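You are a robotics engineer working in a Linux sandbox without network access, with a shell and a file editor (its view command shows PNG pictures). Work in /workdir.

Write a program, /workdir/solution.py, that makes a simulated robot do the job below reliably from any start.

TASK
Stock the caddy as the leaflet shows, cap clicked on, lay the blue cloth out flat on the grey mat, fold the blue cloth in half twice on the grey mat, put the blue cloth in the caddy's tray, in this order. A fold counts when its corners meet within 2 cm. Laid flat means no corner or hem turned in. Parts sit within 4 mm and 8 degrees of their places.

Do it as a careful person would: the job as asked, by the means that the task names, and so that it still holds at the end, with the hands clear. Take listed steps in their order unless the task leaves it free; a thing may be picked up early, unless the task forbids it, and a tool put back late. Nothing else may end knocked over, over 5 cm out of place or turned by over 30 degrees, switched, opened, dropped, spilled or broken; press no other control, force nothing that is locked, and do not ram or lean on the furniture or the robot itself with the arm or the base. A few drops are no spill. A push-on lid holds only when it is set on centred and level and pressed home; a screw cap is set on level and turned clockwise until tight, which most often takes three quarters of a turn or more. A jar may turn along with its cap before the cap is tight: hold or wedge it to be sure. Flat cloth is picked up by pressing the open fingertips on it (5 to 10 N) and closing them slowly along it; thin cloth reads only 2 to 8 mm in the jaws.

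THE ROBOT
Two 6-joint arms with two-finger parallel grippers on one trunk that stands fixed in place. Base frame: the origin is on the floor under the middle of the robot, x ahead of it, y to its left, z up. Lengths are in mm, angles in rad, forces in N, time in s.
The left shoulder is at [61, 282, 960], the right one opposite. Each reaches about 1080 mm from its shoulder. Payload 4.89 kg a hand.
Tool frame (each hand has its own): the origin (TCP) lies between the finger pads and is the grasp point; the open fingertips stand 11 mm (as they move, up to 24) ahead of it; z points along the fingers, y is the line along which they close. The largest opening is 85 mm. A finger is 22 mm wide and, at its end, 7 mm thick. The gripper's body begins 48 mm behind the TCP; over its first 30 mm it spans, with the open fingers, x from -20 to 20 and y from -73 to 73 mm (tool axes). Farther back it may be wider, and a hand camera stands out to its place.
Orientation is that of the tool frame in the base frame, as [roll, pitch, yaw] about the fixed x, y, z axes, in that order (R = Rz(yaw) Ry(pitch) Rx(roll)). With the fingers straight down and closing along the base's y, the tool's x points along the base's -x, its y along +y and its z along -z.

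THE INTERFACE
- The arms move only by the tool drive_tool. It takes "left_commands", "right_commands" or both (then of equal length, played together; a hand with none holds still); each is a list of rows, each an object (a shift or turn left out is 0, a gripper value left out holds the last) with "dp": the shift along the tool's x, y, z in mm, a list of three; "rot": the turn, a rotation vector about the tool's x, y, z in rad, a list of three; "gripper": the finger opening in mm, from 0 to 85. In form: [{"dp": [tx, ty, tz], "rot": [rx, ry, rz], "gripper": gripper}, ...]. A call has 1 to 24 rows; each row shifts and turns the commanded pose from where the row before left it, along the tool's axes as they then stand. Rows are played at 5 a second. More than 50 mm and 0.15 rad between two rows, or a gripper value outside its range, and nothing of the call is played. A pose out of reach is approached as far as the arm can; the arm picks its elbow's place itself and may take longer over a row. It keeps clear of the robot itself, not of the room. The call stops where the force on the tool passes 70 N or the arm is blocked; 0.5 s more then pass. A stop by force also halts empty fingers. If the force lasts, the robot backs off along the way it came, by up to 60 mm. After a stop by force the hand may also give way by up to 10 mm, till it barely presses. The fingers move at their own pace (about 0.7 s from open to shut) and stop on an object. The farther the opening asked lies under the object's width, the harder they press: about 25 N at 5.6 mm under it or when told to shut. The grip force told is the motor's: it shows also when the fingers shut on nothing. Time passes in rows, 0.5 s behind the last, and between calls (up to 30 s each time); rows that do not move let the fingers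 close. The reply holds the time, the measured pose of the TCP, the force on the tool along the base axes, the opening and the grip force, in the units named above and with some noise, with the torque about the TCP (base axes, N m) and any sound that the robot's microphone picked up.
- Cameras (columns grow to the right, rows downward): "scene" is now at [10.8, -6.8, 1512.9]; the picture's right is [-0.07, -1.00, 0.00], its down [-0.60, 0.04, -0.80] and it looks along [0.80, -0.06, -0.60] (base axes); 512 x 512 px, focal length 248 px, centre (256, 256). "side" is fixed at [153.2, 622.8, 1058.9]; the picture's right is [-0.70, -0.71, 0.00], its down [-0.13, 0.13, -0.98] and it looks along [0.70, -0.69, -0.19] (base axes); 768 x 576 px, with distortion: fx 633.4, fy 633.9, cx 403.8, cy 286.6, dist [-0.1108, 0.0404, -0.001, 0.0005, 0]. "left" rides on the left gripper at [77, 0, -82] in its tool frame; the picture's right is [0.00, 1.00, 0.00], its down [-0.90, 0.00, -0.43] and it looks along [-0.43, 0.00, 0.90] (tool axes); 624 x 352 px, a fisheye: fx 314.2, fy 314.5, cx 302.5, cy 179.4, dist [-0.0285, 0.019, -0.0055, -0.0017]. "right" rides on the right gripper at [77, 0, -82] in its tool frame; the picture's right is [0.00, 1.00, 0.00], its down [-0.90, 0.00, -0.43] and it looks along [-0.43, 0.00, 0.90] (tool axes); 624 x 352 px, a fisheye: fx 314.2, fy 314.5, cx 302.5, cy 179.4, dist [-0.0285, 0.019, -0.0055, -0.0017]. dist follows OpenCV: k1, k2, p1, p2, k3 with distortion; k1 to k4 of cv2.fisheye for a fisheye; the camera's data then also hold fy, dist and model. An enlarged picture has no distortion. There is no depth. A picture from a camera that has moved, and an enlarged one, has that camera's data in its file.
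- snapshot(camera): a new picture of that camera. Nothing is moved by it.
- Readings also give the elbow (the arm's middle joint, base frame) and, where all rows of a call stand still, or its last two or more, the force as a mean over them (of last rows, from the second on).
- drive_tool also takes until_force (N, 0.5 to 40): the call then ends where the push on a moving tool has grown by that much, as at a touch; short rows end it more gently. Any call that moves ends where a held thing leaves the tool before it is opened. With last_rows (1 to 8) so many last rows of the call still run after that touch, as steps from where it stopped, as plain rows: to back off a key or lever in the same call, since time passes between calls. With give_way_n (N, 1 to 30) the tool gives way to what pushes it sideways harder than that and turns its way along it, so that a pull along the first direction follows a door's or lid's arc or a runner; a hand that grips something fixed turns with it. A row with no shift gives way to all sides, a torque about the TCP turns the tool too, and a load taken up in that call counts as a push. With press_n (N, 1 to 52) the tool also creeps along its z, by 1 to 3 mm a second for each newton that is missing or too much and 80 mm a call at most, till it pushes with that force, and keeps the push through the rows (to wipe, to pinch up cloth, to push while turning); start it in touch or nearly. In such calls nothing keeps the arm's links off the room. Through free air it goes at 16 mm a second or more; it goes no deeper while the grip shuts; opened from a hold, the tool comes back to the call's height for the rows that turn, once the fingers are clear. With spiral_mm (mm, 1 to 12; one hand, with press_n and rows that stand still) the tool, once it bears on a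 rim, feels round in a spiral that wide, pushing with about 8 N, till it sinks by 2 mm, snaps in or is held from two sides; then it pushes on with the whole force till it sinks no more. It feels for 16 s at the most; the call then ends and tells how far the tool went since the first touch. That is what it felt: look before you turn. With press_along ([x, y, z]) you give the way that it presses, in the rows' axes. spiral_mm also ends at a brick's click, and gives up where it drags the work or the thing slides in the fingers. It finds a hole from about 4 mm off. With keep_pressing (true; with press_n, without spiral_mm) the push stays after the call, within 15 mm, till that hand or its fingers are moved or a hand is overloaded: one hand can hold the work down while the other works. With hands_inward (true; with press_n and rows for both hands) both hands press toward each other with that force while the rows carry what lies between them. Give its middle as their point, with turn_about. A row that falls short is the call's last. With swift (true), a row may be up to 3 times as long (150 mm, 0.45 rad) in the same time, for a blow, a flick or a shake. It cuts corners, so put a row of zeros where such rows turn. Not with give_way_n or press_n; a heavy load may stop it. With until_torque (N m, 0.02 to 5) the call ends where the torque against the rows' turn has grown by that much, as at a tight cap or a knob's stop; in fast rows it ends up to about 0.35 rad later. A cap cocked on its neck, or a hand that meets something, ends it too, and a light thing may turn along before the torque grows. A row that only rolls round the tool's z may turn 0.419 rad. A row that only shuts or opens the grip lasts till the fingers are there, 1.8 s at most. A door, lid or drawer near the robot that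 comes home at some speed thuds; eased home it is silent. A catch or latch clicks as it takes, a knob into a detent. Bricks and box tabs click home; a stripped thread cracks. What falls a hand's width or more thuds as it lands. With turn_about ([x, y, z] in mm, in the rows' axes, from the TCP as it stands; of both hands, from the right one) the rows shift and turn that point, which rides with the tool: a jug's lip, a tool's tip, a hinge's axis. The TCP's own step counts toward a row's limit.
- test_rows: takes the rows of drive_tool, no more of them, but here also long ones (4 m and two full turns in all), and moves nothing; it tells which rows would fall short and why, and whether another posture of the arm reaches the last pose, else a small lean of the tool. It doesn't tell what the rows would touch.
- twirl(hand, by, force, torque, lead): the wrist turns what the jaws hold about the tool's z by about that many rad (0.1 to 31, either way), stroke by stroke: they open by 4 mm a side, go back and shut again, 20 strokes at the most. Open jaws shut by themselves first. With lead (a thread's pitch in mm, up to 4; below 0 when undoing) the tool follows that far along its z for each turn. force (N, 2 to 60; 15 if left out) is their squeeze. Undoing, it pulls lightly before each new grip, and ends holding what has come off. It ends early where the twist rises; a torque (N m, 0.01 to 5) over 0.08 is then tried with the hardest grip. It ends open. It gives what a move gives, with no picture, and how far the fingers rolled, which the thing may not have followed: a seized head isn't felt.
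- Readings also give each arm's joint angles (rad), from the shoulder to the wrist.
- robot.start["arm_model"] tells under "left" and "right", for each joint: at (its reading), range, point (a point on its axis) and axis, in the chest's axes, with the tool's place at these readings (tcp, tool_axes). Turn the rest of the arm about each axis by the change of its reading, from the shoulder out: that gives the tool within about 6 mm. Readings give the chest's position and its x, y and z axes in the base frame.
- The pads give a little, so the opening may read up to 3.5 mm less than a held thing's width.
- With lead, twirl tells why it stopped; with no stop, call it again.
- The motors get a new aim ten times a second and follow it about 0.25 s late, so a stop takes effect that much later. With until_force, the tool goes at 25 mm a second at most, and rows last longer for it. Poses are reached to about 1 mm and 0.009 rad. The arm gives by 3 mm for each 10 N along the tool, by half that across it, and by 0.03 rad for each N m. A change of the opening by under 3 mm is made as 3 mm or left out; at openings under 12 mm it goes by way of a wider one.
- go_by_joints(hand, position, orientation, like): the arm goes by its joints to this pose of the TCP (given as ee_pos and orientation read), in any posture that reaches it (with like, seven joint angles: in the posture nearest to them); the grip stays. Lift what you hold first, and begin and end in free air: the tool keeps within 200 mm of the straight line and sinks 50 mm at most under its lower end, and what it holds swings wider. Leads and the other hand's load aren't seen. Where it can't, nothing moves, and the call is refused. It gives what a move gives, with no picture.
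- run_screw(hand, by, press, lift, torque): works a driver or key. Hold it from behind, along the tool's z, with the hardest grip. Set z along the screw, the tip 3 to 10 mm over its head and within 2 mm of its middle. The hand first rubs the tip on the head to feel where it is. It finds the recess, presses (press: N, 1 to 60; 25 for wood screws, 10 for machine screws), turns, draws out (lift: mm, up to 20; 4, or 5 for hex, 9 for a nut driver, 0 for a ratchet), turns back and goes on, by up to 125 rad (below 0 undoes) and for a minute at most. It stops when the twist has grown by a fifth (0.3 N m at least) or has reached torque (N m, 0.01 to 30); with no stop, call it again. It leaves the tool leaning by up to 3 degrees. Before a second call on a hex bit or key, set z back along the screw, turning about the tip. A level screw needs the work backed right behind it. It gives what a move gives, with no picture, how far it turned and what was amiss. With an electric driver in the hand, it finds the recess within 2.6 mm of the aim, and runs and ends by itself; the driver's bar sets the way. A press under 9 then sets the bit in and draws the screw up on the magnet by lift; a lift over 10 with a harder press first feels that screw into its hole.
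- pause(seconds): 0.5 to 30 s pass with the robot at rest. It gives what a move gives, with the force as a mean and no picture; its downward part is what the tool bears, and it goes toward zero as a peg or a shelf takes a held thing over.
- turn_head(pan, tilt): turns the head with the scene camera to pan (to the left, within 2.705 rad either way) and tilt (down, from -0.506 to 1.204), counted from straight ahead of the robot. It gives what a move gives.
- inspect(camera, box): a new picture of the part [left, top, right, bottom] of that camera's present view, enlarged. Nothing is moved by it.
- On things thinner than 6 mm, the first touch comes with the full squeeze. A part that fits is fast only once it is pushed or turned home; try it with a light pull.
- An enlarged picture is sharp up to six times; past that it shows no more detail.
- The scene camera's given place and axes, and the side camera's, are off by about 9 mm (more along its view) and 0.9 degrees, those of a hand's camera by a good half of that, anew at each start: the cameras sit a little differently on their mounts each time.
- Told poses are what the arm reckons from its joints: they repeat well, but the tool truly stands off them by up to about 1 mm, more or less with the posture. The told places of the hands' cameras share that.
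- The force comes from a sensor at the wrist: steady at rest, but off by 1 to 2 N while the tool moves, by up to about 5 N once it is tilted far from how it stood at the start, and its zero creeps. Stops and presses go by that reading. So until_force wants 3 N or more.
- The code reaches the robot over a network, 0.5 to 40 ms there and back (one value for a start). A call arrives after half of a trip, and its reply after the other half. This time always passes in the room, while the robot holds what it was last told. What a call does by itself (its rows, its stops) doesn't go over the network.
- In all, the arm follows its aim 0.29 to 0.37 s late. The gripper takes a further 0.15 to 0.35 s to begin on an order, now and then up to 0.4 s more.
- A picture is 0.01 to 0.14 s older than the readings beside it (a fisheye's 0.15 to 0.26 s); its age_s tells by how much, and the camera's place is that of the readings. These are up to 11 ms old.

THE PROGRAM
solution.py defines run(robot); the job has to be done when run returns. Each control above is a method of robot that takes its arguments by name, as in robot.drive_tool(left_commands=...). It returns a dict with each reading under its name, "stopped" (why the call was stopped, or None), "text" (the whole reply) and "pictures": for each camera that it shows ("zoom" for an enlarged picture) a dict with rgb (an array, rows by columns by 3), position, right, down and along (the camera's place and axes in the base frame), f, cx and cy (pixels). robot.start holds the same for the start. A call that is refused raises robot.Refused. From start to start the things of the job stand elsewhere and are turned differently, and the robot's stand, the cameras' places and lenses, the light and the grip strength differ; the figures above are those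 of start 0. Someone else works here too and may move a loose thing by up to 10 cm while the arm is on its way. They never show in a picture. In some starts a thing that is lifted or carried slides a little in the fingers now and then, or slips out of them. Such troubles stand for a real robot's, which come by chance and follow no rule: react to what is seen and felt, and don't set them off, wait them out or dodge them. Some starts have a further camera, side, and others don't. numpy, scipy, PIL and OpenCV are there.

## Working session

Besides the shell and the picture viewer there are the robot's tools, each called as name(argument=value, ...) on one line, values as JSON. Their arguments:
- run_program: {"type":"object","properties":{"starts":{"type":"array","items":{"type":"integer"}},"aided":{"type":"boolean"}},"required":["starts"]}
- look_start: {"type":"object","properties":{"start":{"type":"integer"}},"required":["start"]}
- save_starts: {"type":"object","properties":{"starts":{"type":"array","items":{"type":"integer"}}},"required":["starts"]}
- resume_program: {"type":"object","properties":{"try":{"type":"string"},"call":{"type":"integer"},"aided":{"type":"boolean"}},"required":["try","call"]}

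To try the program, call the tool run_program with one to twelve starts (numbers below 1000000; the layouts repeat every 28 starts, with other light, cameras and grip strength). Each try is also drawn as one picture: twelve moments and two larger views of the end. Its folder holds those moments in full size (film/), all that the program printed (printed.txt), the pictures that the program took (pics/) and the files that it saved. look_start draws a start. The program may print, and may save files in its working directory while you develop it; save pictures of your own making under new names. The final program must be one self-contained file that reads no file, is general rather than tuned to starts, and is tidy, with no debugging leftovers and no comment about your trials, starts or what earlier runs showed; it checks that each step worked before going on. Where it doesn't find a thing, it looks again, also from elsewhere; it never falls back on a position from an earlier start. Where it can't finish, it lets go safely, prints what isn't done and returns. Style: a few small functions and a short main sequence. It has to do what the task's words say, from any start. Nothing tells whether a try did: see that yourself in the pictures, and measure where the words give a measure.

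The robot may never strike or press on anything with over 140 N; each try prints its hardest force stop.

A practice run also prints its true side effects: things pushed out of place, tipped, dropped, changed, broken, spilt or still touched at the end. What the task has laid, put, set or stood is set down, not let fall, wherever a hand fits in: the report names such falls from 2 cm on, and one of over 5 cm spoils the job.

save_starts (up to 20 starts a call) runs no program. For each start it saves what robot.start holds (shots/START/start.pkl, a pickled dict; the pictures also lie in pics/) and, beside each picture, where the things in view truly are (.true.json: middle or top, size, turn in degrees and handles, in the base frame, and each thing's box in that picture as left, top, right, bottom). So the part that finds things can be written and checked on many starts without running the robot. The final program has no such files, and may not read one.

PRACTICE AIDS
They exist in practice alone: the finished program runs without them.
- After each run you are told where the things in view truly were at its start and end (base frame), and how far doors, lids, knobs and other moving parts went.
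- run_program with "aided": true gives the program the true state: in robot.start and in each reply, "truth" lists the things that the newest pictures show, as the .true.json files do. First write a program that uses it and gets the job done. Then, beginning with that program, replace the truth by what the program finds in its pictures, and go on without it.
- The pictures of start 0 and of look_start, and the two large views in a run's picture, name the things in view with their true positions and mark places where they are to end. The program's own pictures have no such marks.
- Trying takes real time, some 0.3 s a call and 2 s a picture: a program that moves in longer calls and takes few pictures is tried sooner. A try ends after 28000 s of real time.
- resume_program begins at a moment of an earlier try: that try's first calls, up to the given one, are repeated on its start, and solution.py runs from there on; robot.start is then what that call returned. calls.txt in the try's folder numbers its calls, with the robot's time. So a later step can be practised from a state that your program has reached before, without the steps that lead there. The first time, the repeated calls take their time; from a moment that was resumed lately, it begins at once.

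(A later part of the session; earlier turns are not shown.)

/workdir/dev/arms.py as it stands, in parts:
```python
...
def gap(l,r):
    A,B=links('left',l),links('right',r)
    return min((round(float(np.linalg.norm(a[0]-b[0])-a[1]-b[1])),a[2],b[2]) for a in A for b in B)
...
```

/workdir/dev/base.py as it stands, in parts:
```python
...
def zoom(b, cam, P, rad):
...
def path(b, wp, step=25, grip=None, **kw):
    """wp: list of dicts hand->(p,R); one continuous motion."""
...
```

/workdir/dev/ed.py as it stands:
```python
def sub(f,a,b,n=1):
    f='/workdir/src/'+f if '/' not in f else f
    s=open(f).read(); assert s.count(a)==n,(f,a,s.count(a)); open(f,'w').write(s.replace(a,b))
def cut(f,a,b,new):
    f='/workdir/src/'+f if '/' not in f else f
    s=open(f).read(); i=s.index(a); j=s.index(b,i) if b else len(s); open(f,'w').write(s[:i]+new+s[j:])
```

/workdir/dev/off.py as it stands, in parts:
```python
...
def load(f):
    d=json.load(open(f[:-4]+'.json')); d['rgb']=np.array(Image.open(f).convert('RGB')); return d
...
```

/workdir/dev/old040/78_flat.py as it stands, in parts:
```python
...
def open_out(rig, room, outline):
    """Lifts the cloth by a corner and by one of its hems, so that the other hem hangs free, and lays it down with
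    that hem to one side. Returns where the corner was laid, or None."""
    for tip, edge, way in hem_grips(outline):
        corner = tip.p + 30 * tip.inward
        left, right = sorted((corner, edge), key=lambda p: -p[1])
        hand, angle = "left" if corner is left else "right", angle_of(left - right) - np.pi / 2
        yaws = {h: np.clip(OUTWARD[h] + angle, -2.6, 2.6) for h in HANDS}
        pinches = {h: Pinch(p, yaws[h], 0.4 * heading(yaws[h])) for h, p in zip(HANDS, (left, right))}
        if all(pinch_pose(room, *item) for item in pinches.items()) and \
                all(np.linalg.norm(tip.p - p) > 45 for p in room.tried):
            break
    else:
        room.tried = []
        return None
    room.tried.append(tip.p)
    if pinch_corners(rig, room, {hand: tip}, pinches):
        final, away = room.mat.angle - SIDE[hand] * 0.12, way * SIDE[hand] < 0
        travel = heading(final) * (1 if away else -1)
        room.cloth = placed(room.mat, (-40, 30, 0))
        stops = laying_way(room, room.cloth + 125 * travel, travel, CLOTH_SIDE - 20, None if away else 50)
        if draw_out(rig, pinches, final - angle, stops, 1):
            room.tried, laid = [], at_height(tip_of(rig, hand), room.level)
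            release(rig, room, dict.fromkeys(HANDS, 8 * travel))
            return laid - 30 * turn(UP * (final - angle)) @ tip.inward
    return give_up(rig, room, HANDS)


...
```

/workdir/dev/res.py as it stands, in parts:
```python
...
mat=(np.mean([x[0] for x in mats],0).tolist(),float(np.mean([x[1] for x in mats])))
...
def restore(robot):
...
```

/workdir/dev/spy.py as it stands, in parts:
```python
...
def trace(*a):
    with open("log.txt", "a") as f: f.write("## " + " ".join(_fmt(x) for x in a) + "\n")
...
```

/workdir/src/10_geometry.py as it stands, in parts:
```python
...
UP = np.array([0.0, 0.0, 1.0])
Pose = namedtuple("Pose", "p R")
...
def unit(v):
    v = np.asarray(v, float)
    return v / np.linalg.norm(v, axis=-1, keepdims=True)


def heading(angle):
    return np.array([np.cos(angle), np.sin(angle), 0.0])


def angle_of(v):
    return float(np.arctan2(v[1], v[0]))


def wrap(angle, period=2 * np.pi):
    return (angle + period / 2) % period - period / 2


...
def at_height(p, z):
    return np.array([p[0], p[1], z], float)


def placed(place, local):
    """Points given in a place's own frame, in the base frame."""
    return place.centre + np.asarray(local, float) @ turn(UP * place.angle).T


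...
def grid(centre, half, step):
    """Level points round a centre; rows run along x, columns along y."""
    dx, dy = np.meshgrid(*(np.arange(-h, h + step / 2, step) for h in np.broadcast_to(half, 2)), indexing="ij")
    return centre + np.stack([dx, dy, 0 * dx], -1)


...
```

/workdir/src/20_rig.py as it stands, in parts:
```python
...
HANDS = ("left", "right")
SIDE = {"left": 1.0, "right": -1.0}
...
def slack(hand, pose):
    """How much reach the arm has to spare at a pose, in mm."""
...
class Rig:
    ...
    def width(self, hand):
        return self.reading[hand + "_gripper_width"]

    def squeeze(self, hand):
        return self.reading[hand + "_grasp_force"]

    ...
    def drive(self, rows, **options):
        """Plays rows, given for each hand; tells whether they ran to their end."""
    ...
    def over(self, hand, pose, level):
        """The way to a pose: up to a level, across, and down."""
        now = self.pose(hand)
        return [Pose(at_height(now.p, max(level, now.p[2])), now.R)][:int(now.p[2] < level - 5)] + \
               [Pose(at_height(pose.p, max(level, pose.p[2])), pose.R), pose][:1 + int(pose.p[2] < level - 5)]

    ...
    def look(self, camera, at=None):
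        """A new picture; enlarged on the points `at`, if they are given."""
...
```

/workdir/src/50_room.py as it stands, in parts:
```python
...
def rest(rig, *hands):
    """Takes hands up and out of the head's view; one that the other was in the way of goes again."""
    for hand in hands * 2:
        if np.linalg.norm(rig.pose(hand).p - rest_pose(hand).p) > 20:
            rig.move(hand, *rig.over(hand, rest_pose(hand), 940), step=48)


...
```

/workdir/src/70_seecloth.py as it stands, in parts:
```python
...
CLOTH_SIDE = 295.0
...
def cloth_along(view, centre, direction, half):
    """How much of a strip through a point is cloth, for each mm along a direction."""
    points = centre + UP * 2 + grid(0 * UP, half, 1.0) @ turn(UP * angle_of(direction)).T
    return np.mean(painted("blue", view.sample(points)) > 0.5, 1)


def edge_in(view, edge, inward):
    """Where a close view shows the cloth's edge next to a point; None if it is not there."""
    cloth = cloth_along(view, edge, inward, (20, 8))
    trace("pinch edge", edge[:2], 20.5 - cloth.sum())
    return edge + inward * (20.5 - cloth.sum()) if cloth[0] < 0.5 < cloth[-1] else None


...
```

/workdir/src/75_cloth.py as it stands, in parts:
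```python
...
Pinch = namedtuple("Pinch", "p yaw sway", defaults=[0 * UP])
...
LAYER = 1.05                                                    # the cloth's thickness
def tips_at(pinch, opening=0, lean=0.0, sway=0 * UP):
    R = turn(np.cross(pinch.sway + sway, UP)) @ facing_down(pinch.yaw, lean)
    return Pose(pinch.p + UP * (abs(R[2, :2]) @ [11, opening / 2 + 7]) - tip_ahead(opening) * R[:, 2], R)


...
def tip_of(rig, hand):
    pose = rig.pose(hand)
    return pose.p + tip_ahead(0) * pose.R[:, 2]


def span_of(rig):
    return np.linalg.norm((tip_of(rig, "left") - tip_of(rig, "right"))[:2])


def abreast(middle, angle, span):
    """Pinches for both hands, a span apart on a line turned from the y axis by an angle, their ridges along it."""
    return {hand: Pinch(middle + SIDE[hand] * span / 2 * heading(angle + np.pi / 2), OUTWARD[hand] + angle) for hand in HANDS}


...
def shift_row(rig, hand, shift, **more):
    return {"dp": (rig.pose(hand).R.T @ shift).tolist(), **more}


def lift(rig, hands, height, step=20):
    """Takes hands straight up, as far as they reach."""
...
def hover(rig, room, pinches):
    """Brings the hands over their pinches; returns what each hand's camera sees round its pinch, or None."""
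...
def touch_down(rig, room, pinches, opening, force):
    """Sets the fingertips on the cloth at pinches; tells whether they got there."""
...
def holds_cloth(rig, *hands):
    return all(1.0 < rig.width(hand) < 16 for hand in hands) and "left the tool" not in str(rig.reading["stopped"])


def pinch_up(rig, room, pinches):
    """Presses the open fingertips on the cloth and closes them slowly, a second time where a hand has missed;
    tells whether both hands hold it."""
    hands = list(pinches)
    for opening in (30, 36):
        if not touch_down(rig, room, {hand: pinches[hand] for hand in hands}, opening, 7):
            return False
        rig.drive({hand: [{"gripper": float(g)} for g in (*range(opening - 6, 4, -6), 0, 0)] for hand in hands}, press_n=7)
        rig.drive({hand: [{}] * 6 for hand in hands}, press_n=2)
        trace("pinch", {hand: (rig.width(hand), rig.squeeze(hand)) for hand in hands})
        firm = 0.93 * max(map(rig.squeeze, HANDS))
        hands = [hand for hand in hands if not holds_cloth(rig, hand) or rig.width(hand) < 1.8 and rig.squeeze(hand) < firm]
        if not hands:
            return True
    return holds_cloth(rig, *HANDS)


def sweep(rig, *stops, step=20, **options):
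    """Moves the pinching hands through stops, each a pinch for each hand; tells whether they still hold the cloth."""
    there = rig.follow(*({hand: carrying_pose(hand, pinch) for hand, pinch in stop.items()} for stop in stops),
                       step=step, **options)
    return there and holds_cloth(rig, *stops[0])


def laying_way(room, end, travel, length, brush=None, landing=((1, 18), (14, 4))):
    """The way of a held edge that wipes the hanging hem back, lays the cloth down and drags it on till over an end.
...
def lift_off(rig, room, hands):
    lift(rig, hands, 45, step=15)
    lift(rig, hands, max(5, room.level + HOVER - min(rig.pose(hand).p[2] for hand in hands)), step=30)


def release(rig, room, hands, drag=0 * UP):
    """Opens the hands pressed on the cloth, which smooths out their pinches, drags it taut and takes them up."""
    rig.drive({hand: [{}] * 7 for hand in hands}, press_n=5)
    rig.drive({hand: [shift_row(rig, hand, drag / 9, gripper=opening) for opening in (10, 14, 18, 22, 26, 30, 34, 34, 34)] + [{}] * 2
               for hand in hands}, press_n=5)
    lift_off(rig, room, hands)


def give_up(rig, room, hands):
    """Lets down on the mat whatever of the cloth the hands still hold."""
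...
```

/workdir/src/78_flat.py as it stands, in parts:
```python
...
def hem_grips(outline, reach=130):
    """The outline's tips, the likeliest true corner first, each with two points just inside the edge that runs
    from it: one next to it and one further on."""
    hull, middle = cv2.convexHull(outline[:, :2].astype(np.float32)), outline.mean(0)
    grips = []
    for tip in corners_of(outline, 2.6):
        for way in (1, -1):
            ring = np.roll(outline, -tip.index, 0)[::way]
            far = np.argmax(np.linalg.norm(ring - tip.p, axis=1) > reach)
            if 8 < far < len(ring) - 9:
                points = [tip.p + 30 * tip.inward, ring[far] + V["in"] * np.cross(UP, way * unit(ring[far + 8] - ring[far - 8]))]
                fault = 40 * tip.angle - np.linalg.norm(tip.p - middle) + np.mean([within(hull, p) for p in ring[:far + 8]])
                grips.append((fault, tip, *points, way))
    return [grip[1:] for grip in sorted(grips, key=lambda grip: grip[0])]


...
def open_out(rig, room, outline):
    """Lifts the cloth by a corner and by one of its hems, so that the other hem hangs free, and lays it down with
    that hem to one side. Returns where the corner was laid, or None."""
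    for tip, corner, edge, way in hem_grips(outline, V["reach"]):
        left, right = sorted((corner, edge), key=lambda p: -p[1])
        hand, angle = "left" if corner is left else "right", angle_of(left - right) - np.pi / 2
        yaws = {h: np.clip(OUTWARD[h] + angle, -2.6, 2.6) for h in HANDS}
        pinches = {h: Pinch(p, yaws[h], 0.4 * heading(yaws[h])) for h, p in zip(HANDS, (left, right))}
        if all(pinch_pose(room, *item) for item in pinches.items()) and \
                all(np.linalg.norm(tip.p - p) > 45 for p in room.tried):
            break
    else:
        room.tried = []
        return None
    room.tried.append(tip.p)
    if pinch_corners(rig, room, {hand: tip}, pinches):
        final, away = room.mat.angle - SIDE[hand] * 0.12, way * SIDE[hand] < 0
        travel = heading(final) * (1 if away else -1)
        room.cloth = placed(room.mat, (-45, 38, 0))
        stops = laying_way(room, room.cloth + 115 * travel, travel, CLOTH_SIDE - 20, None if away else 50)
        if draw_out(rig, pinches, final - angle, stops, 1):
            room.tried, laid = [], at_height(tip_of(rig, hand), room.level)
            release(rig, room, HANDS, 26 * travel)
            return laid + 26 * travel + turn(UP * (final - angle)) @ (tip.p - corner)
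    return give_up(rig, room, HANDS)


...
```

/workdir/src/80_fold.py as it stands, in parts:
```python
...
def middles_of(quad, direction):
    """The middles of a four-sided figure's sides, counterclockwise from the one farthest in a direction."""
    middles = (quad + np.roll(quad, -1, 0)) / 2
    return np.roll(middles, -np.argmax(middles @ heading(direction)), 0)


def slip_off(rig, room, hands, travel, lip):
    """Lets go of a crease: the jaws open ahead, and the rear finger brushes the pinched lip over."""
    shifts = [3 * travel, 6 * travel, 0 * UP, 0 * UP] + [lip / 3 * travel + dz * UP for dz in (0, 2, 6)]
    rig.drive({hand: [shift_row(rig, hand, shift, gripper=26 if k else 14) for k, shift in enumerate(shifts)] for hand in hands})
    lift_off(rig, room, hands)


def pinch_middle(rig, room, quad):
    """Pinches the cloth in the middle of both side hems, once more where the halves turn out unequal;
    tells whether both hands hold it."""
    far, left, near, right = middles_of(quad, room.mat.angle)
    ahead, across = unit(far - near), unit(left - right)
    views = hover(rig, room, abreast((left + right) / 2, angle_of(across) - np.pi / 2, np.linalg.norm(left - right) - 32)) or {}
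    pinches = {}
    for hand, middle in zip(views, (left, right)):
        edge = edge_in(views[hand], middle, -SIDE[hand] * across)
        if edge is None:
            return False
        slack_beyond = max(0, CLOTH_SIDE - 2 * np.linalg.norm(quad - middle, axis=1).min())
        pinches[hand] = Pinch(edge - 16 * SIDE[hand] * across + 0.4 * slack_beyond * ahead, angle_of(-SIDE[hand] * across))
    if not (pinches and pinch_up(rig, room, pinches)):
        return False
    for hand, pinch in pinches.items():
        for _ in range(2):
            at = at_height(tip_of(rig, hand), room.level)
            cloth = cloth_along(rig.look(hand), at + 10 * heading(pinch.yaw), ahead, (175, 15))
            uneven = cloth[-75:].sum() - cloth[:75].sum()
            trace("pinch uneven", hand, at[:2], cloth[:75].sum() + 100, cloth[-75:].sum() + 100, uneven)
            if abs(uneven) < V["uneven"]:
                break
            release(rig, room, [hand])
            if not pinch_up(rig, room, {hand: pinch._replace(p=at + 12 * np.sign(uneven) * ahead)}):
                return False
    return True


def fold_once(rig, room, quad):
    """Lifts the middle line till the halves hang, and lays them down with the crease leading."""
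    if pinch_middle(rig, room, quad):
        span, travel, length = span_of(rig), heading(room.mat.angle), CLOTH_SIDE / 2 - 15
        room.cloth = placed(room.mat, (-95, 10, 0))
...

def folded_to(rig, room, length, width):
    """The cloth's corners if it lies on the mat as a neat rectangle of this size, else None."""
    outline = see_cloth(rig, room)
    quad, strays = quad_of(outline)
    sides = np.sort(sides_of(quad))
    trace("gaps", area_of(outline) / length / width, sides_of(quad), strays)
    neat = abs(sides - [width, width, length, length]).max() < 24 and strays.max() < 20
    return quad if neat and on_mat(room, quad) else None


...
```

```bash
cd /workdir; cat > /tmp/t.py <<'E'
exec(open('/workdir/dev/arms.py').read().split("if __name__")[0])
import json,re,os
C=np.array([[0,1,0],[-0.9,0,-0.43],[-0.43,0,0.9]]).T; C=Rotation.from_matrix(C).as_matrix()
out=[]
for d in sorted(glob.glob('/workdir/runs/04[078]_start*')):
    fs=sorted(glob.glob(d+'/pics/*zoom.json')); J=[(int(os.path.basename(f)[:3]),json.load(open(f))) for f in fs]
    for (i,a),(j,b) in zip(J,J[1:]):
        if j==i+1 and a['position'][2]<1300 and b['position'][2]<1300:
            P=[]
            for c in (a,b):
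                R=Rotation.from_matrix(np.column_stack([c[k] for k in('right','down','along')])).as_matrix()@C.T
                P.append(Pose(np.array(c['position'])-R@[77,0,-82],R))
            if P[0].p[2]<800 or abs(P[0].p[0]-P[1].p[0])<100: continue
            g=[gap(*P),gap(*P[::-1])]
            out.append((d[-11:],i,[np.round(p.p).astype(int).tolist() for p in P],[np.round(p.R[:,2],2).tolist() for p in P],g))
for o in out:
    if abs(o[2][0][0]-o[2][1][0])>150: print(*o)
E
python3 /tmp/t.py | cut -c1-220; grep -h 'other arm' runs/04[078]*/log.txt | sed -E 's/F\[[^]]*\]//g; s/ w[0-9.]+ g[0-9.]+//g; s/out of reach, approached as far as the arm can//g; s/the commanded pose is now the measured one//' | cut -c1-260 | grep -v 'left=[1-3] l\|right=[1-3] r' | head -20
```

```text
/040_start1 87 [[681, -89, 837], [907, -67, 835]] [[0.2, 0.28, -0.94], [0.23, -0.37, -0.9]] [(-49, 'flange', 'fore'), (109, 'body', 'body')]
/040_start1 147 [[654, -95, 835], [876, -75, 835]] [[0.25, 0.22, -0.94], [0.24, -0.23, -0.94]] [(-4, 'flange', 'fore'), (102, 'w12', 'flange')]
/040_start1 179 [[914, 78, 834], [681, 102, 836]] [[0.31, 0.3, -0.9], [0.24, -0.25, -0.94]] [(-34, 'fore', 'flange'), (109, 'flange', 'w12')]
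/040_start1 211 [[910, 85, 833], [674, 96, 836]] [[0.3, 0.31, -0.9], [0.25, -0.24, -0.94]] [(-21, 'fore', 'flange'), (104, 'flange', 'w12')]
040_start10 89 [[704, -155, 835], [909, -97, 835]] [[0.17, 0.28, -0.94], [0.37, -0.21, -0.91]] [(-79, 'flange', 'fore'), (98, 'body', 'body')]
040_start10 118 [[905, 100, 837], [661, 89, 835]] [[0.28, 0.33, -0.9], [0.25, -0.22, -0.94]] [(0, 'fore', 'flange'), (100, 'flange', 'w12')]
040_start12 89 [[688, -124, 836], [917, -96, 835]] [[0.21, 0.26, -0.94], [0.34, -0.26, -0.9]] [(-48, 'flange', 'fore'), (101, 'w12', 'flange')]
040_start12 125 [[916, 87, 835], [668, 81, 837]] [[0.28, 0.32, -0.9], [0.25, -0.23, -0.94]] [(-3, 'fore', 'flange'), (101, 'flange', 'w12')]
040_start13 91 [[683, -140, 836], [910, -91, 833]] [[0.18, 0.28, -0.94], [0.35, -0.24, -0.9]] [(-70, 'flange', 'fore'), (113, 'w12', 'flange')]
040_start13 184 [[676, -60, 836], [863, -78, 834]] [[0.29, 0.17, -0.94], [0.14, -0.31, -0.94]] [(24, 'flange', 'fore'), (77, 'w12', 'flange')]
040_start15 91 [[683, -131, 838], [913, -93, 834]] [[0.2, 0.28, -0.94], [0.35, -0.25, -0.9]] [(-60, 'flange', 'fore'), (108, 'w12', 'flange')]
040_start15 126 [[917, 88, 835], [664, 85, 834]] [[0.29, 0.32, -0.9], [0.25, -0.22, -0.94]] [(-4, 'fore', 'flange'), (106, 'flange', 'w12')]
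040_start15 204 [[656, -92, 835], [821, 69, 835]] [[0.07, 0.26, -0.96], [0.19, -0.19, -0.96]] [(-77, 'w23', 'fore'), (138, 'body', 'body')]
040_start16 90 [[691, -106, 836], [918, -62, 835]] [[0.17, 0.29, -0.94], [0.11, -0.59, -0.8]] [(-77, 'flange', 'fore'), (136, 'body', 'body')]
040_start16 207 [[658, -87, 838], [896, -39, 834]] [[0.21, 0.27, -0.94], [0.29, -0.18, -0.94]] [(-28, 'flange', 'fore'), (113, 'w12', 'flange')]
040_start17 90 [[676, -88, 836], [916, -69, 832]] [[0.21, 0.28, -0.94], [0.26, -0.34, -0.9]] [(-41, 'flange', 'fore'), (120, 'w12', 'flange')]
040_start17 126 [[747, -208, 835], [909, -150, 834]] [[0.16, 0.3, -0.94], [0.4, -0.44, -0.8]] [(-72, 'w23', 'fore'), (70, 'body', 'body')]
040_start17 178 [[679, -105, 834], [913, -59, 835]] [[0.19, 0.28, -0.94], [0.31, -0.12, -0.94]] [(-33, 'flange', 'fore'), (100, 'w12', 'flange')]
040_start17 204 [[662, -160, 835], [905, -145, 832]] [[0.24, 0.24, -0.94], [0.42, -0.43, -0.8]] [(-65, 'flange', 'fore'), (115, 'w12', 'flange')]
040_start21 90 [[882, 127, 835], [638, 130, 836]] [[0.28, 0.32, -0.9], [0.26, -0.22, -0.94]] [(-11, 'fore', 'flange'), (110, 'flange', 'w12')]
040_start21 126 [[691, -167, 838], [926, -128, 836]] [[0.22, 0.27, -0.94], [0.47, -0.38, -0.8]] [(-86, 'flange', 'fore'), (119, 'w12', 'flange')]
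040_start21 159 [[926, 81, 834], [684, 118, 835]] [[0.39, 0.35, -0.85], [0.23, -0.25, -0.94]] [(-59, 'fore', 'flange'), (119, 'flange', 'w12')]
040_start21 192 [[679, -158, 838], [920, -131, 836]] [[0.22, 0.26, -0.94], [0.45, -0.4, -0.8]] [(-75, 'flange', 'fore'), (114, 'w12', 'flange')]
040_start21 224 [[919, 90, 838], [670, 109, 837]] [[0.31, 0.3, -0.9], [0.24, -0.25, -0.94]] [(-31, 'fore', 'flange'), (115, 'flange', 'w12')]
040_start23 92 [[697, -139, 834], [903, -87, 833]] [[0.17, 0.28, -0.94], [0.35, -0.24, -0.91]] [(-71, 'flange', 'fore'), (98, 'body', 'body')]
040_start24 91 [[690, -148, 835], [918, -92, 833]] [[0.18, 0.29, -0.94], [0.36, -0.22, -0.9]] [(-77, 'flange', 'fore'), (115, 'w12', 'flange')]
040_start24 126 [[915, 84, 837], [674, 84, 835]] [[0.29, 0.32, -0.9], [0.25, -0.23, -0.94]] [(-11, 'fore', 'flange'), (102, 'flange', 'w12')]
040_start24 154 [[911, 83, 831], [660, 112, 834]] [[0.31, 0.3, -0.9], [0.23, -0.25, -0.94]] [(-35, 'fore', 'flange'), (121, 'flange', 'w12')]
/040_start5 88 [[878, 112, 834], [638, 125, 833]] [[0.22, 0.25, -0.94], [0.27, -0.21, -0.94]] [(3, 'fore', 'flange'), (117, 'flange', 'w12')]
/040_start5 123 [[687, -153, 834], [891, -135, 835]] [[0.22, 0.25, -0.94], [0.3, -0.32, -0.9]] [(-51, 'flange', 'fore'), (90, 'body', 'body')]
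/040_start5 157 [[902, 82, 833], [687, 113, 833]] [[0.3, 0.3, -0.9], [0.22, -0.26, -0.94]] [(-52, 'fore', 'flange'), (105, 'body', 'body')]
/040_start5 184 [[671, -136, 836], [883, -122, 833]] [[0.25, 0.24, -0.94], [0.31, -0.29, -0.9]] [(-36, 'flange', 'fore'), (93, 'w12', 'flange')]
/040_start8 90 [[682, -91, 835], [914, -68, 834]] [[0.2, 0.27, -0.94], [0.21, -0.38, -0.9]] [(-46, 'flange', 'fore'), (117, 'body', 'body')]
/040_start8 182 [[864, 50, 834], [657, 55, 835]] [[0.19, 0.28, -0.94], [0.24, -0.24, -0.94]] [(0, 'fore', 'flange'), (95, 'body', 'body')]
/040_start8 213 [[930, 57, 839], [700, 104, 835]] [[0.35, 0.26, -0.9], [0.21, -0.26, -0.94]] [(-56, 'fore', 'flange'), (112, 'flange', 'w12')]
/047_start1 89 [[672, -73, 835], [895, -46, 835]] [[0.29, 0.03, -0.96], [0.39, 0.05, -0.92]] [(3, 'flange', 'w12'), (24, 'w12', 'flange')]
/047_start1 143 [[634, -87, 836], [861, 31, 836]] [[0.24, 0.12, -0.96], [0.23, 0.12, -0.97]] [(11, 'flange', 'fore'), (105, 'w12', 'flange')]
/047_start1 200 [[678, -67, 837], [893, -52, 837]] [[0.29, 0.02, -0.96], [0.29, 0.01, -0.96]] [(20, 'flange', 'w12'), (35, 'w12', 'flange')]
/047_start1 225 [[911, 67, 892], [681, 95, 891]] [[0.55, -0.04, -0.83], [0.28, -0.02, -0.96]] [(-32, 'w12', 'flange'), (-4, 'flange', 'w12')]
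047_start10 87 [[661, -109, 835], [898, -79, 834]] [[0.29, 0.03, -0.96], [0.47, 0.06, -0.88]] [(-6, 'flange', 'w12'), (19, 'w12', 'flange')]
047_start10 141 [[654, -166, 916], [869, -66, 915]] [[0.25, -0.02, -0.97], [0.57, -0.03, -0.82]] [(-32, 'flange', 'w12'), (55, 'w23', 'flange')]
047_start10 152 [[655, -163, 915], [873, -66, 915]] [[0.25, -0.02, -0.97], [0.57, -0.02, -0.82]] [(-33, 'flange', 'w12'), (52, 'w23', 'flange')]
047_start10 163 [[656, -156, 910], [876, -82, 910]] [[0.26, -0.02, -0.97], [0.58, -0.03, -0.81]] [(-38, 'flange', 'w12'), (35, 'w12', 'flange')]
047_start10 174 [[654, -164, 915], [872, -67, 914]] [[0.25, -0.02, -0.97], [0.56, -0.03, -0.82]] [(-31, 'flange', 'w12'), (54, 'w23', 'flange')]
047_start12 87 [[667, -126, 836], [899, -80, 837]] [[0.28, 0.06, -0.96], [0.46, 0.09, -0.88]] [(-9, 'flange', 'w12'), (25, 'w12', 'flange')]
047_start12 141 [[645, -172, 915], [868, -74, 914]] [[0.26, -0.01, -0.97], [0.57, -0.01, -0.82]] [(-28, 'flange', 'w12'), (54, 'w23', 'flange')]
047_start12 152 [[645, -175, 916], [864, -67, 912]] [[0.26, -0.01, -0.97], [0.56, -0.0, -0.83]] [(-28, 'flange', 'w12'), (61, 'w12', 'body')]
047_start12 163 [[644, -175, 912], [866, -69, 914]] [[0.25, -0.01, -0.97], [0.57, -0.01, -0.82]] [(-25, 'flange', 'w12'), (61, 'w23', 'flange')]
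047_start12 174 [[645, -171, 910], [874, -80, 914]] [[0.26, -0.01, -0.97], [0.58, -0.01, -0.82]] [(-25, 'flange', 'w12'), (51, 'w12', 'flange')]
047_start13 89 [[868, 141, 834], [622, 129, 835]] [[0.47, 0.02, -0.88], [0.29, 0.01, -0.96]] [(6, 'w12', 'flange'), (18, 'flange', 'w12')]
047_start15 90 [[655, -106, 834], [899, -80, 834]] [[0.29, 0.03, -0.96], [0.47, 0.05, -0.88]] [(1, 'flange', 'w12'), (22, 'w12', 'flange')]
047_start15 118 [[911, 92, 835], [661, 93, 835]] [[0.47, -0.01, -0.88], [0.29, -0.0, -0.96]] [(9, 'w12', 'flange'), (20, 'flange', 'w12')]
047_start15 146 [[651, -129, 890], [885, -118, 891]] [[0.29, 0.0, -0.96], [0.56, 0.01, -0.83]] [(-28, 'flange', 'w12'), (-4, 'w12', 'flange')]
047_start15 172 [[646, -173, 920], [863, -46, 918]] [[0.25, -0.0, -0.97], [0.56, -0.0, -0.83]] [(-39, 'flange', 'fore'), (76, 'w12', 'body')]
047_start15 183 [[647, -166, 911], [872, -65, 910]] [[0.25, -0.01, -0.97], [0.57, 0.0, -0.82]] [(-27, 'flange', 'w12'), (55, 'w23', 'flange')]
047_start15 193 [[644, -175, 917], [861, -50, 917]] [[0.25, -0.0, -0.97], [0.56, -0.0, -0.83]] [(-36, 'flange', 'fore'), (76, 'w12', 'body')]
047_start16 90 [[669, -45, 836], [915, -42, 835]] [[0.29, -0.0, -0.96], [0.39, 0.01, -0.92]] [(28, 'flange', 'w12'), (34, 'w12', 'flange')]
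047_start16 119 [[909, 90, 834], [667, 86, 834]] [[0.48, 0.01, -0.88], [0.29, 0.01, -0.96]] [(3, 'w12', 'flange'), (11, 'flange', 'w12')]
047_start17 91 [[868, 142, 835], [621, 125, 835]] [[0.48, 0.03, -0.88], [0.29, 0.02, -0.96]] [(7, 'w12', 'flange'), (16, 'flange', 'w12')]
047_start17 119 [[650, -188, 912], [872, -68, 913]] [[0.26, 0.0, -0.97], [0.57, 0.03, -0.82]] [(-30, 'flange', 'fore'), (67, 'w12', 'body')]
047_start17 131 [[651, -185, 911], [873, -73, 910]] [[0.26, 0.01, -0.97], [0.57, 0.03, -0.82]] [(-29, 'flange', 'w12'), (60, 'w12', 'body')]
047_start17 142 [[649, -187, 913], [870, -68, 914]] [[0.26, 0.01, -0.97], [0.57, 0.03, -0.82]] [(-31, 'flange', 'fore'), (69, 'w12', 'body')]
047_start17 153 [[649, -191, 916], [864, -61, 918]] [[0.25, 0.01, -0.97], [0.56, 0.03, -0.83]] [(-42, 'flange', 'fore'), (77, 'w23', 'flange')]
047_start17 164 [[651, -185, 911], [873, -74, 909]] [[0.26, 0.01, -0.97], [0.57, 0.03, -0.82]] [(-28, 'flange', 'w12'), (60, 'w12', 'body')]
047_start21 89 [[863, 142, 837], [611, 120, 835]] [[0.38, 0.03, -0.92], [0.29, 0.03, -0.96]] [(36, 'w12', 'flange'), (43, 'flange', 'w12')]
047_start21 117 [[901, 114, 890], [659, 99, 892]] [[0.47, 0.04, -0.88], [0.29, 0.03, -0.96]] [(3, 'w12', 'flange'), (10, 'flange', 'w12')]
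047_start21 129 [[672, -144, 838], [914, -107, 857]] [[0.28, 0.04, -0.96], [0.63, 0.1, -0.77]] [(-37, 'flange', 'w12'), (-6, 'w12', 'flange')]
047_start21 140 [[902, 113, 888], [658, 100, 894]] [[0.47, 0.04, -0.88], [0.28, 0.03, -0.96]] [(2, 'w12', 'flange'), (10, 'flange', 'w12')]
047_start21 151 [[672, -146, 837], [912, -108, 854]] [[0.28, 0.05, -0.96], [0.64, 0.1, -0.76]] [(-40, 'flange', 'w12'), (-7, 'w12', 'flange')]
047_start21 162 [[902, 113, 888], [659, 102, 894]] [[0.47, 0.04, -0.88], [0.29, 0.03, -0.96]] [(1, 'w12', 'flange'), (11, 'flange', 'w12')]
047_start23 87 [[672, -59, 834], [915, -49, 838]] [[0.29, 0.0, -0.96], [0.39, 0.01, -0.92]] [(24, 'flange', 'w12'), (35, 'w12', 'flange')]
047_start23 115 [[863, 38, 913], [665, 136, 910]] [[0.42, -0.0, -0.91], [0.25, 0.01, -0.97]] [(-17, 'w12', 'flange'), (56, 'flange', 'w12')]
047_start23 152 [[680, -176, 915], [876, -37, 916]] [[0.25, 0.02, -0.97], [0.56, 0.06, -0.83]] [(-49, 'flange', 'fore'), (71, 'w23', 'flange')]
047_start23 163 [[680, -168, 912], [882, -50, 912]] [[0.26, 0.02, -0.97], [0.57, 0.06, -0.82]] [(-44, 'flange', 'w12'), (53, 'w23', 'flange')]
047_start23 174 [[681, -167, 910], [885, -52, 911]] [[0.26, 0.02, -0.97], [0.57, 0.06, -0.82]] [(-45, 'flange', 'w12'), (51, 'w23', 'flange')]
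047_start24 88 [[668, -93, 832], [899, -74, 834]] [[0.28, 0.02, -0.96], [0.39, 0.03, -0.92]] [(10, 'flange', 'w12'), (29, 'w12', 'flange')]
/047_start5 90 [[663, -63, 833], [909, -51, 835]] [[0.3, 0.01, -0.96], [0.38, 0.02, -0.92]] [(28, 'flange', 'w12'), (39, 'w12', 'flange')]
/047_start8 196 [[669, -68, 836], [897, 76, 835]] [[0.21, 0.13, -0.97], [0.21, 0.14, -0.97]] [(-6, 'flange', 'fore'), (118, 'w12', 'flange')]
/048_start1 90 [[656, -34, 835], [897, -65, 835]] [[0.46, -0.07, -0.88], [0.47, -0.07, -0.88]] [(38, 'flange', 'w12'), (30, 'w12', 'flange')]
/048_start1 163 [[673, -75, 838], [897, -52, 835]] [[0.47, 0.05, -0.88], [0.47, 0.05, -0.88]] [(11, 'flange', 'w12'), (29, 'w12', 'flange')]
/048_start1 214 [[912, 71, 837], [671, 58, 835]] [[0.48, 0.02, -0.88], [0.47, 0.03, -0.88]] [(31, 'w12', 'flange'), (32, 'flange', 'w12')]
048_start10 93 [[665, -134, 837], [896, -97, 835]] [[0.46, 0.07, -0.88], [0.47, 0.08, -0.88]] [(15, 'flange', 'w12'), (43, 'w12', 'flange')]
048_start10 135 [[625, -124, 838], [877, -120, 837]] [[0.48, 0.01, -0.88], [0.48, 0.01, -0.88]] [(34, 'flange', 'w12'), (49, 'w12', 'flange')]
048_start12 91 [[657, -66, 835], [897, -79, 835]] [[0.47, -0.03, -0.88], [0.47, -0.03, -0.88]] [(30, 'flange', 'w12'), (32, 'w12', 'flange')]
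048_start12 148 [[895, 28, 835], [665, 50, 835]] [[0.47, -0.04, -0.88], [0.48, -0.03, -0.88]] [(18, 'w12', 'flange'), (32, 'flange', 'w12')]
048_start12 175 [[900, 114, 834], [654, 63, 836]] [[0.46, 0.09, -0.88], [0.46, 0.1, -0.88]] [(47, 'w12', 'flange'), (37, 'flange', 'w12')]
048_start12 215 [[884, 88, 836], [627, 94, 836]] [[0.48, -0.01, -0.88], [0.48, -0.01, -0.88]] [(40, 'w12', 'flange'), (53, 'flange', 'w12')]
048_start13 144 [[896, 105, 836], [643, 103, 836]] [[0.48, 0.0, -0.88], [0.48, 0.0, -0.88]] [(37, 'w12', 'flange'), (48, 'flange', 'w12')]
048_start15 93 [[649, -57, 835], [888, -73, 834]] [[0.48, -0.04, -0.88], [0.47, -0.03, -0.88]] [(31, 'flange', 'w12'), (32, 'w12', 'flange')]
048_start15 176 [[908, 6, 836], [657, 54, 836]] [[0.46, -0.09, -0.88], [0.46, -0.09, -0.88]] [(37, 'w12', 'flange'), (58, 'flange', 'w12')]
048_start16 91 [[659, -109, 837], [904, -87, 833]] [[0.47, 0.04, -0.88], [0.48, 0.04, -0.88]] [(25, 'flange', 'w12'), (44, 'w12', 'flange')]
048_start17 172 [[878, -9, 834], [656, 54, 837]] [[0.44, -0.13, -0.89], [0.44, -0.13, -0.89]] [(14, 'w12', 'flange'), (46, 'flange', 'w12')]
048_start17 222 [[895, 7, 832], [670, 59, 835]] [[0.45, -0.1, -0.88], [0.46, -0.1, -0.88]] [(14, 'w12', 'flange'), (41, 'flange', 'w12')]
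048_start17 248 [[908, 103, 833], [662, 38, 834]] [[0.44, 0.12, -0.89], [0.45, 0.12, -0.88]] [(57, 'w12', 'flange'), (40, 'flange', 'w12')]
048_start21 93 [[663, -102, 835], [903, -89, 835]] [[0.47, 0.03, -0.88], [0.48, 0.02, -0.88]] [(25, 'flange', 'w12'), (41, 'w12', 'flange')]
048_start21 121 [[660, -146, 837], [886, -130, 837]] [[0.47, 0.03, -0.88], [0.56, 0.04, -0.83]] [(-13, 'flange', 'w12'), (12, 'w12', 'flange')]
048_start21 149 [[643, -141, 838], [891, -130, 837]] [[0.48, 0.03, -0.88], [0.56, 0.03, -0.83]] [(7, 'flange', 'w12'), (26, 'w12', 'flange')]
048_start21 250 [[843, 86, 836], [586, 97, 836]] [[0.48, -0.02, -0.88], [0.47, -0.02, -0.88]] [(40, 'w12', 'flange'), (55, 'flange', 'w12')]
048_start23 90 [[667, -77, 835], [883, -71, 838]] [[0.47, 0.01, -0.88], [0.48, 0.01, -0.88]] [(6, 'flange', 'w12'), (18, 'w12', 'flange')]
048_start23 133 [[662, -117, 837], [910, -113, 834]] [[0.48, 0.01, -0.88], [0.56, 0.01, -0.83]] [(7, 'flange', 'w12'), (21, 'w12', 'flange')]
048_start24 90 [[685, -145, 835], [903, -89, 832]] [[0.45, 0.11, -0.89], [0.53, 0.14, -0.83]] [(-15, 'flange', 'w12'), (24, 'w12', 'flange')]
/048_start5 89 [[675, -91, 833], [891, -68, 835]] [[0.47, 0.04, -0.88], [0.47, 0.05, -0.88]] [(4, 'flange', 'w12'), (26, 'w12', 'flange')]
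/048_start5 118 [[876, 98, 834], [627, 73, 835]] [[0.47, 0.05, -0.88], [0.47, 0.05, -0.88]] [(41, 'w12', 'flange'), (41, 'flange', 'w12')]
/048_start8 89 [[670, -104, 835], [910, -74, 834]] [[0.46, 0.05, -0.88], [0.47, 0.06, -0.88]] [(24, 'flange', 'w12'), (46, 'w12', 'flange')]
112 226.6 drive left=9 right=9 l[721.0, 21.9, 921.8]  r[918.2, 80.8, 943.4]  !!  |  {'left hand ': 'row 9 (row 9: the arm would meet the other arm; short by 12.0 mm and 0.0 rad)'}
186 411.4 drive right=18 left=18 l[681.3, 95.2, 891.5]  r[910.6, 68.0, 891.2]  !!  |  {'right hand ': 'row 15 (row 15: the arm would meet the other arm; short by 12.0 mm and 0.017 rad)'}
190 413.9 drive right=6 left=6 l[681.8, 95.6, 864.5]  r[911.1, 68.7, 886.1]  !!  |  {'right hand ': 'row 1 (row 1: the arm would meet the other arm; short by 22.0 mm and 0.0 rad)'}
112 240.7 drive right=18 left=18 l[867.4, -68.2, 913.8]  r[653.5, -167.1, 914.2]  !! stopped in row 15 (left hand): the arm was blocked (arm near the other arm); the commanded pose is now the mea |  {'left hand ': 'row 15 (row 15: the arm would meet the other 
116 242.8 drive right=7 left=7 l[887.7, -107.9, 854.6]  r[660.0, -134.3, 836.7]  !!  |  {'left hand ': 'row 3 (row 3: the arm would meet the other arm; short by 24.0 mm and 0.017 rad)', 'stops so far': 1}
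122 255.4 drive right=19 left=19 l[872.4, -68.3, 912.9]  r[654.8, -163.7, 914.3]  !! stopped in row 16 (left hand): the arm was blocked (arm near the other arm); the commanded pose is now the mea |  {'left hand ': 'row 16 (row 16: the arm would meet the other 
126 257.5 drive right=7 left=7 l[889.5, -107.5, 855.3]  r[660.1, -133.2, 836.8]  !!  |  {'left hand ': 'row 3 (row 3: the arm would meet the other arm; short by 25.0 mm and 0.017 rad)', 'stops so far': 2}
132 270.3 drive right=19 left=19 l[874.9, -83.4, 909.2]  r[655.6, -156.3, 908.3]  !! stopped in row 17 (left hand): the arm was blocked (arm near the other arm); the commanded pose is now the mea |  {'left hand ': 'row 16 (row 16: the arm would meet the other 
136 272.8 drive right=6 left=6 l[889.9, -110.7, 859.5]  r[660.0, -133.6, 843.7]  !!  |  {'left hand ': 'row 2 (row 2: the arm would meet the other arm; short by 18.0 mm and 0.017 rad)', 'stops so far': 3}
142 285.1 drive right=19 left=19 l[870.3, -68.8, 912.8]  r[653.4, -164.5, 913.6]  !! stopped in row 16 (left hand): the arm was blocked (arm near the other arm); the commanded pose is now the mea |  {'left hand ': 'row 16 (row 16: the arm would meet the other 
146 287.3 drive right=7 left=7 l[889.1, -107.3, 855.5]  r[659.9, -132.6, 837.0]  !!  |  {'left hand ': 'row 3 (row 3: the arm would meet the other arm; short by 25.0 mm and 0.017 rad)', 'stops so far': 4}
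111 252.4 drive right=19 left=19 l[866.4, -76.4, 912.7]  r[645.4, -172.3, 913.6]  !! stopped in row 16 (left hand): the arm was blocked (arm near the other arm); the commanded pose is now the mea |  {'left hand ': 'row 16 (row 16: the arm would meet the other 
115 255.5 drive right=7 left=7 l[885.1, -116.1, 849.4]  r[649.5, -143.8, 836.3]  !!  |  {'left hand ': 'row 3 (row 3: the arm would meet the other arm; short by 16.0 mm and 0.017 rad)', 'stops so far': 1}
121 268.0 drive right=19 left=19 l[864.0, -68.9, 911.0]  r[645.2, -175.6, 914.8]  !! stopped in row 16 (left hand): the arm was blocked (arm near the other arm); the commanded pose is now the mea |  {'left hand ': 'row 16 (row 16: the arm would meet the other 
125 270.3 drive right=7 left=7 l[885.3, -114.3, 848.2]  r[650.3, -145.0, 836.5]  !!  |  {'left hand ': 'row 3 (row 3: the arm would meet the other arm; short by 15.0 mm and 0.017 rad)', 'stops so far': 2}
131 282.8 drive right=19 left=19 l[865.7, -71.3, 912.0]  r[644.1, -175.1, 911.8]  !! stopped in row 16 (left hand): the arm was blocked (arm near the other arm); the commanded pose is now the mea |  {'left hand ': 'row 16 (row 16: the arm would meet the other 
135 285.1 drive right=7 left=7 l[885.5, -115.4, 847.4]  r[649.1, -145.2, 836.6]  !!  |  {'left hand ': 'row 3 (row 3: the arm would meet the other arm; short by 13.0 mm and 0.017 rad)', 'stops so far': 3}
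141 297.6 drive right=19 left=19 l[872.2, -82.4, 913.0]  r[644.6, -170.8, 908.7]  !! stopped in row 17 (left hand): the arm was blocked (arm near the other arm); the commanded pose is now the mea |  {'stops so far': 4, 'stopped in row 17 (left hand)': 'the arm
145 300.5 drive right=7 left=7 l[888.4, -116.6, 850.0]  r[650.0, -143.0, 835.7]  !!  |  {'left hand ': 'row 3 (row 3: the arm would meet the other arm; short by 17.0 mm and 0.017 rad)', 'stops so far': 4}
114 248.8 drive right=18 left=18 l[884.5, -118.7, 891.0]  r[650.7, -130.0, 889.7]  !!  |  {'left hand ': 'row 15 (row 15: the arm would meet the other arm; short by 10.0 mm and 0.017 rad)'}
```

```bash
cd /workdir; cat > /tmp/e.py <<'E'
import sys; sys.path.insert(0,'/workdir/dev')
from ed import *
cut('80_fold.py','def slip_off','def folded_to','''def slip_off(rig, room, hands, travel, lip):
    """Lets go of a crease: the jaws open ahead, and the rear finger brushes the pinched lip over."""
    shifts = [3 * travel, 6 * travel, 0 * UP, 0 * UP] + [lip / 3 * travel + dz * UP for dz in (0, 2, 6)]
    rig.drive({hand: [shift_row(rig, hand, shift, gripper=26 if k else 14) for k, shift in enumerate(shifts)] for hand in hands})
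    lift_off(rig, room, hands)


def pinch_middles(rig, room, middles):
    """Pinches a ridge across the middle of edges, given for each hand as a point, an inward direction and a yaw;
    once more where the halves turn out unequal. Tells whether the hands hold the cloth."""
    pinches = {hand: Pinch(edge + 16 * inward, yaw) for hand, (edge, inward, yaw) in middles.items()}
    views = hover(rig, room, pinches)
    for hand, (edge, inward, _) in middles.items():
        seen = views and edge_in(views[hand], edge, inward)
        if seen is None:
            return False
        pinches[hand] = pinches[hand]._replace(p=seen + 16 * inward)
    if not pinch_up(rig, room, pinches):
        return False
    for hand, (_, inward, _) in middles.items():
        for _ in range(2):
            at, along = at_height(tip_of(rig, hand), room.level), np.cross(inward, UP)
            cloth = cloth_along(rig.look(hand), at + 10 * inward, along, (175, 15))
            uneven = cloth[-75:].sum() - cloth[:75].sum()
            trace("pinch uneven", hand, at[:2], cloth[:75].sum() + 100, cloth[-75:].sum() + 100, uneven)
            if abs(uneven) < V["uneven"]:
                break
            release(rig, room, [hand])
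            if not pinch_up(rig, room, {hand: pinches[hand]._replace(p=at + 12 * np.sign(uneven) * along)}):
                return False
    return True


def fold_once(rig, room, quad):
    """Lifts the middle line till the halves hang, and lays them down with the crease leading."""
    far, left, near, right = middles_of(quad, room.mat.angle)
    middles = {}
    for hand, middle, inward in (("left", left, unit(right - left)), ("right", right, unit(left - right))):
        rucked = max(0, CLOTH_SIDE - 2 * np.linalg.norm(quad - middle, axis=1).min())
        middles[hand] = middle + 0.4 * rucked * unit(far - near), inward, angle_of(inward)
    if pinch_middles(rig, room, middles):
        span, travel, length = span_of(rig), heading(room.mat.angle), CLOTH_SIDE / 2 - 15
        room.cloth = placed(room.mat, (-95, 10, 0))
        way = laying_way(room, room.cloth + travel * (length - CLOTH_SIDE / 4), travel, length, landing=[(-6, 9)])
        if lift(rig, HANDS, length + 20, step=12) and sweep(rig, *(abreast(p, room.mat.angle, span) for p in way), step=12):
            return slip_off(rig, room, HANDS, travel, 15)
    give_up(rig, room, HANDS)


def pinch_edge(rig, room, hand, edge, inward, layers):
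    """Takes up the layers at an edge of the cloth: one finger holds them down while the other, tilted down to the
    mat, pushes the edge to it. Tells whether the hand holds cloth."""
    gather, opening = V["gather"], 38
    pinch = Pinch(edge + (gather - opening / 2) * inward, angle_of(inward) + SIDE[hand] * np.pi / 2, layers * LAYER / (gather + 7) * inward)
    views = hover(rig, room, {hand: pinch})
    seen = views and edge_in(views[hand], edge, inward)
    if seen is None or not touch_down(rig, room, {hand: pinch._replace(p=pinch.p + seen - edge)}, opening, 10):
        return False
    rig.drive({hand: [row for g in np.linspace(opening, 0, 8)[1:-1]
                      for row in ({"gripper": float(g)}, shift_row(rig, hand, inward * opening / 14))]}, press_n=10)
    rig.drive({hand: [{"gripper": 0}] + [{}] * 5}, press_n=2)
    trace("pinch", hand, rig.width(hand), rig.squeeze(hand))
    return holds_cloth(rig, hand)


def fold_again(rig, room, quad):
    """Lifts the strip by the middles of its loose hems and of its crease, turns it, and lays it down as before."""
    crease, _, loose, _ = middles_of(quad, room.mat.angle)
    ahead = unit(crease - loose)
    aside, angle = np.cross(UP, ahead), angle_of(ahead)
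    if pinch_edge(rig, room, "left", loose - V["bias"] * aside, ahead, 2):
        held = {"left": Pinch(at_height(tip_of(rig, "left"), room.level + 8), angle + np.pi / 2, 0.55 * ahead - 0.3 * aside)}
        sweep(rig, held, step=5, exact=True)
        peek(rig, "left")
        if pinch_middles(rig, room, {"right": (crease, -ahead, angle)}):
            start = (tip_of(rig, "left") + tip_of(rig, "right")) / 2
            span, travel, length = span_of(rig) + V["spread"], heading(room.mat.angle), CLOTH_SIDE / 2 - 15
            room.cloth = placed(room.mat, (-90, 0, 0))
            way = laying_way(room, room.cloth + travel * (length - CLOTH_SIDE / 4), travel, length, landing=[(-6, 9)])

            def hands_at(middle, t):
                line = heading(angle + t * (room.mat.angle - np.pi / 2 - angle))
                return {"left": Pinch(middle - span / 2 * line, angle_of(line) + np.pi / 2, 0.55 * line - 0.3 * (1 - t) * np.cross(UP, line)),
                        "right": Pinch(middle + span / 2 * line, angle_of(line), -0.35 * t * line)}
            top = at_height(start, way[0][2] + 10)
            if (sweep(rig, hands_at(top, 0), step=12) and peek(rig)
                    and sweep(rig, *(hands_at(top + t * (way[0] - top), t) for t in (0.25, 0.5, 0.75, 1)), step=12) and peek(rig)
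                    and sweep(rig, *(hands_at(p, 1) for p in way[1:]), step=12)):
                peek(rig, "left", "right")
                out = np.cross(UP, travel)
                rig.drive({"left": [shift_row(rig, "left", shift, gripper=16) for shift in [0 * UP] * 3 + [8 * out] * 4]})
                lift_off(rig, room, ["left"])
                rest(rig, "left")
                return slip_off(rig, room, ["right"], travel, 15)
    give_up(rig, room, HANDS)


''')
sub('75_cloth.py','    return holds_cloth(rig, *HANDS)','    return holds_cloth(rig, *pinches)')
sub('78_flat.py','points = [tip.p + 30 * tip.inward, ring[far] + V["in"] * np.cross(UP, way * unit(ring[far + 8] - ring[far - 8]))]','points = [ring[k] + 12 * np.cross(UP, way * unit(ring[k + 8] - ring[k - 8])) for k in (11, far)]')
sub('78_flat.py','hem_grips(outline, V["reach"])','hem_grips(outline)')
E
python3 /tmp/e.py; cat >> dev/spy.py <<'E'
def peek(rig, *hands):
    if V.get("peek"):
        c = (tip_of(rig, "left") + tip_of(rig, "right")) / 2 if span_of(rig) < 330 else tip_of(rig, hands[0])
        rig.look("scene", at=grid(c - UP * 40, 150, 150))
        for h in hands: rig.look(h)
    return True
E
cat > /tmp/g2.py <<'E'
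V = {"uneven": 15, "gather": 29, "bias": 0, "spread": 4, "peek": 1}
def run(robot):
    rig, room = restore(robot)
    room.cloth = placed(room.mat, (-95, 10, 0))
    quad = folded_to(rig, room, CLOTH_SIDE, CLOTH_SIDE / 2)
    fold_again(rig, room, quad)
    quad = folded_to(rig, room, CLOTH_SIDE / 2, CLOTH_SIDE / 2)
E
python3 dev/res.py 048_start16 /tmp/g2.py; cat > /tmp/t.py <<'E'
exec(open('/workdir/dev/arms.py').read().split("if __name__")[0])
P=lambda x,y,z=740:np.array([x,y,z],float)
ahead=heading(0); aside=heading(np.pi/2)
L=tips_at(Pinch(P(682,-40,748),np.pi/2,0.55*ahead-0.3*aside))
for z in (740,810,866): 
    R=tips_at(Pinch(P(790,-40,z),0),30); print(gap(L,R),slack('right',R))
for t in np.linspace(0,1,5):
    line=heading(-t*np.pi/2); m=P(736-t*180,-40,900); span=112
    L=tips_at(Pinch(m-span/2*line,angle_of(line)+np.pi/2,0.55*line-0.3*(1-t)*np.cross(UP,line))); R=tips_at(Pinch(m+span/2*line,angle_of(line),-0.35*t*line))
    print(t,gap(L,R),slack('left',L),slack('right',R))
E
python3 /tmp/t.py; grep -n "^11[0-4] " runs/048_start16/log.txt | cut -c1-100; tail -n +135 runs/048_start16/calls.txt | head -12 | cut -c1-120
```

```text
1690 solution.py
(-6, 'body', 'cam') 88.4489855215005
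(26, 'body', 'cam') 80.6415113123279
(76, 'body', 'cam') 69.6292252287077
0.0 (-3, 'body', 'cam') 269.14087054781385 58.99264002243399
0.25 (2, 'body', 'cam') 309.4058743888458 94.18590972464176
0.5 (11, 'body', 'cam') 330.9568174239358 151.4281750759551
0.75 (21, 'body', 'cam') 336.01529400657626 232.20279472141215
1.0 (32, 'body', 'cam') 328.0468055979118 331.4042578980785
167:110 237.1 drive left=3 right=3 l[820.0, 91.6, 826.6] F[0.1, -0.1, -0.7] w25.9 g0.0 r[820.3, -171
168:111 238.4 drive left=3 right=3 l[820.0, 91.6, 891.7] F[-0.2, -0.1, -0.7] w25.9 g0.1 r[820.7, -17
169:112 242.3 drive left=15 l[601.4, 480.0, 1102.0] F[0.4, -0.4, -0.3] w25.9 g0.1
170:113 246.0 drive right=15 r[600.4, -480.2, 1101.8] F[-0.1, 0.2, 0.4] w25.9 g0.0
171:114 None inspe camera=scene box=[192, 237, 318, 319]
135 284.0 s drive_tool
136 285.5 s drive_tool
137 288.0 s drive_tool
138 293.1 s drive_tool
139 295.4 s drive_tool
140 298.3 s drive_tool
141 299.6 s drive_tool
142 299.6 s snapshot
143 305.2 s drive_tool
144 306.1 s drive_tool
145 307.6 s drive_tool
146 310.2 s drive_tool
```

```bash
cd /workdir; cat > /tmp/e.py <<'E'
import sys; sys.path.insert(0,'/workdir/dev')
from ed import *
f='80_fold.py'
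cut(f,'def pinch_middles','    if not pinch_up(rig, room, pinches)','''def pinch_middles(rig, room, edges, lean=0.0):
    """Pinches a ridge across the middle of edges, given for each hand as a point and the direction of the cloth;
    once more where the halves turn out unequal. Tells whether the hands hold the cloth."""
    pinches = {hand: Pinch(edge + 16 * inward, wrap(angle_of(inward), np.pi) if lean else angle_of(inward), lean * inward)
               for hand, (edge, inward) in edges.items()}
    views = hover(rig, room, pinches)
    for hand, (edge, inward) in edges.items():
        seen = views and edge_in(views[hand], edge, inward)
        if seen is None:
            return False
        pinches[hand] = pinches[hand]._replace(p=seen + 16 * inward)
''')
sub(f,'for hand, (_, inward, _) in middles.items():','for hand, (_, inward) in edges.items():')
sub(f,'unit(far - near), inward, angle_of(inward)','unit(far - near), inward')
sub(f,'{"right": (crease, -ahead, angle)})','{"right": (crease, -ahead)}, 0.2)')
sub(f,'-0.35 * t * line','-(0.2 + 0.1 * t) * line')
sub(f,'0.55 * ahead - 0.3 * aside','0.55 * ahead - 0.35 * aside')
sub(f,'0.55 * line - 0.3 * (1','0.55 * line - 0.35 * (1')
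E
python3 /tmp/e.py; python3 dev/res.py 048_start16 /tmp/g2.py
```

```text
1691 solution.py
```

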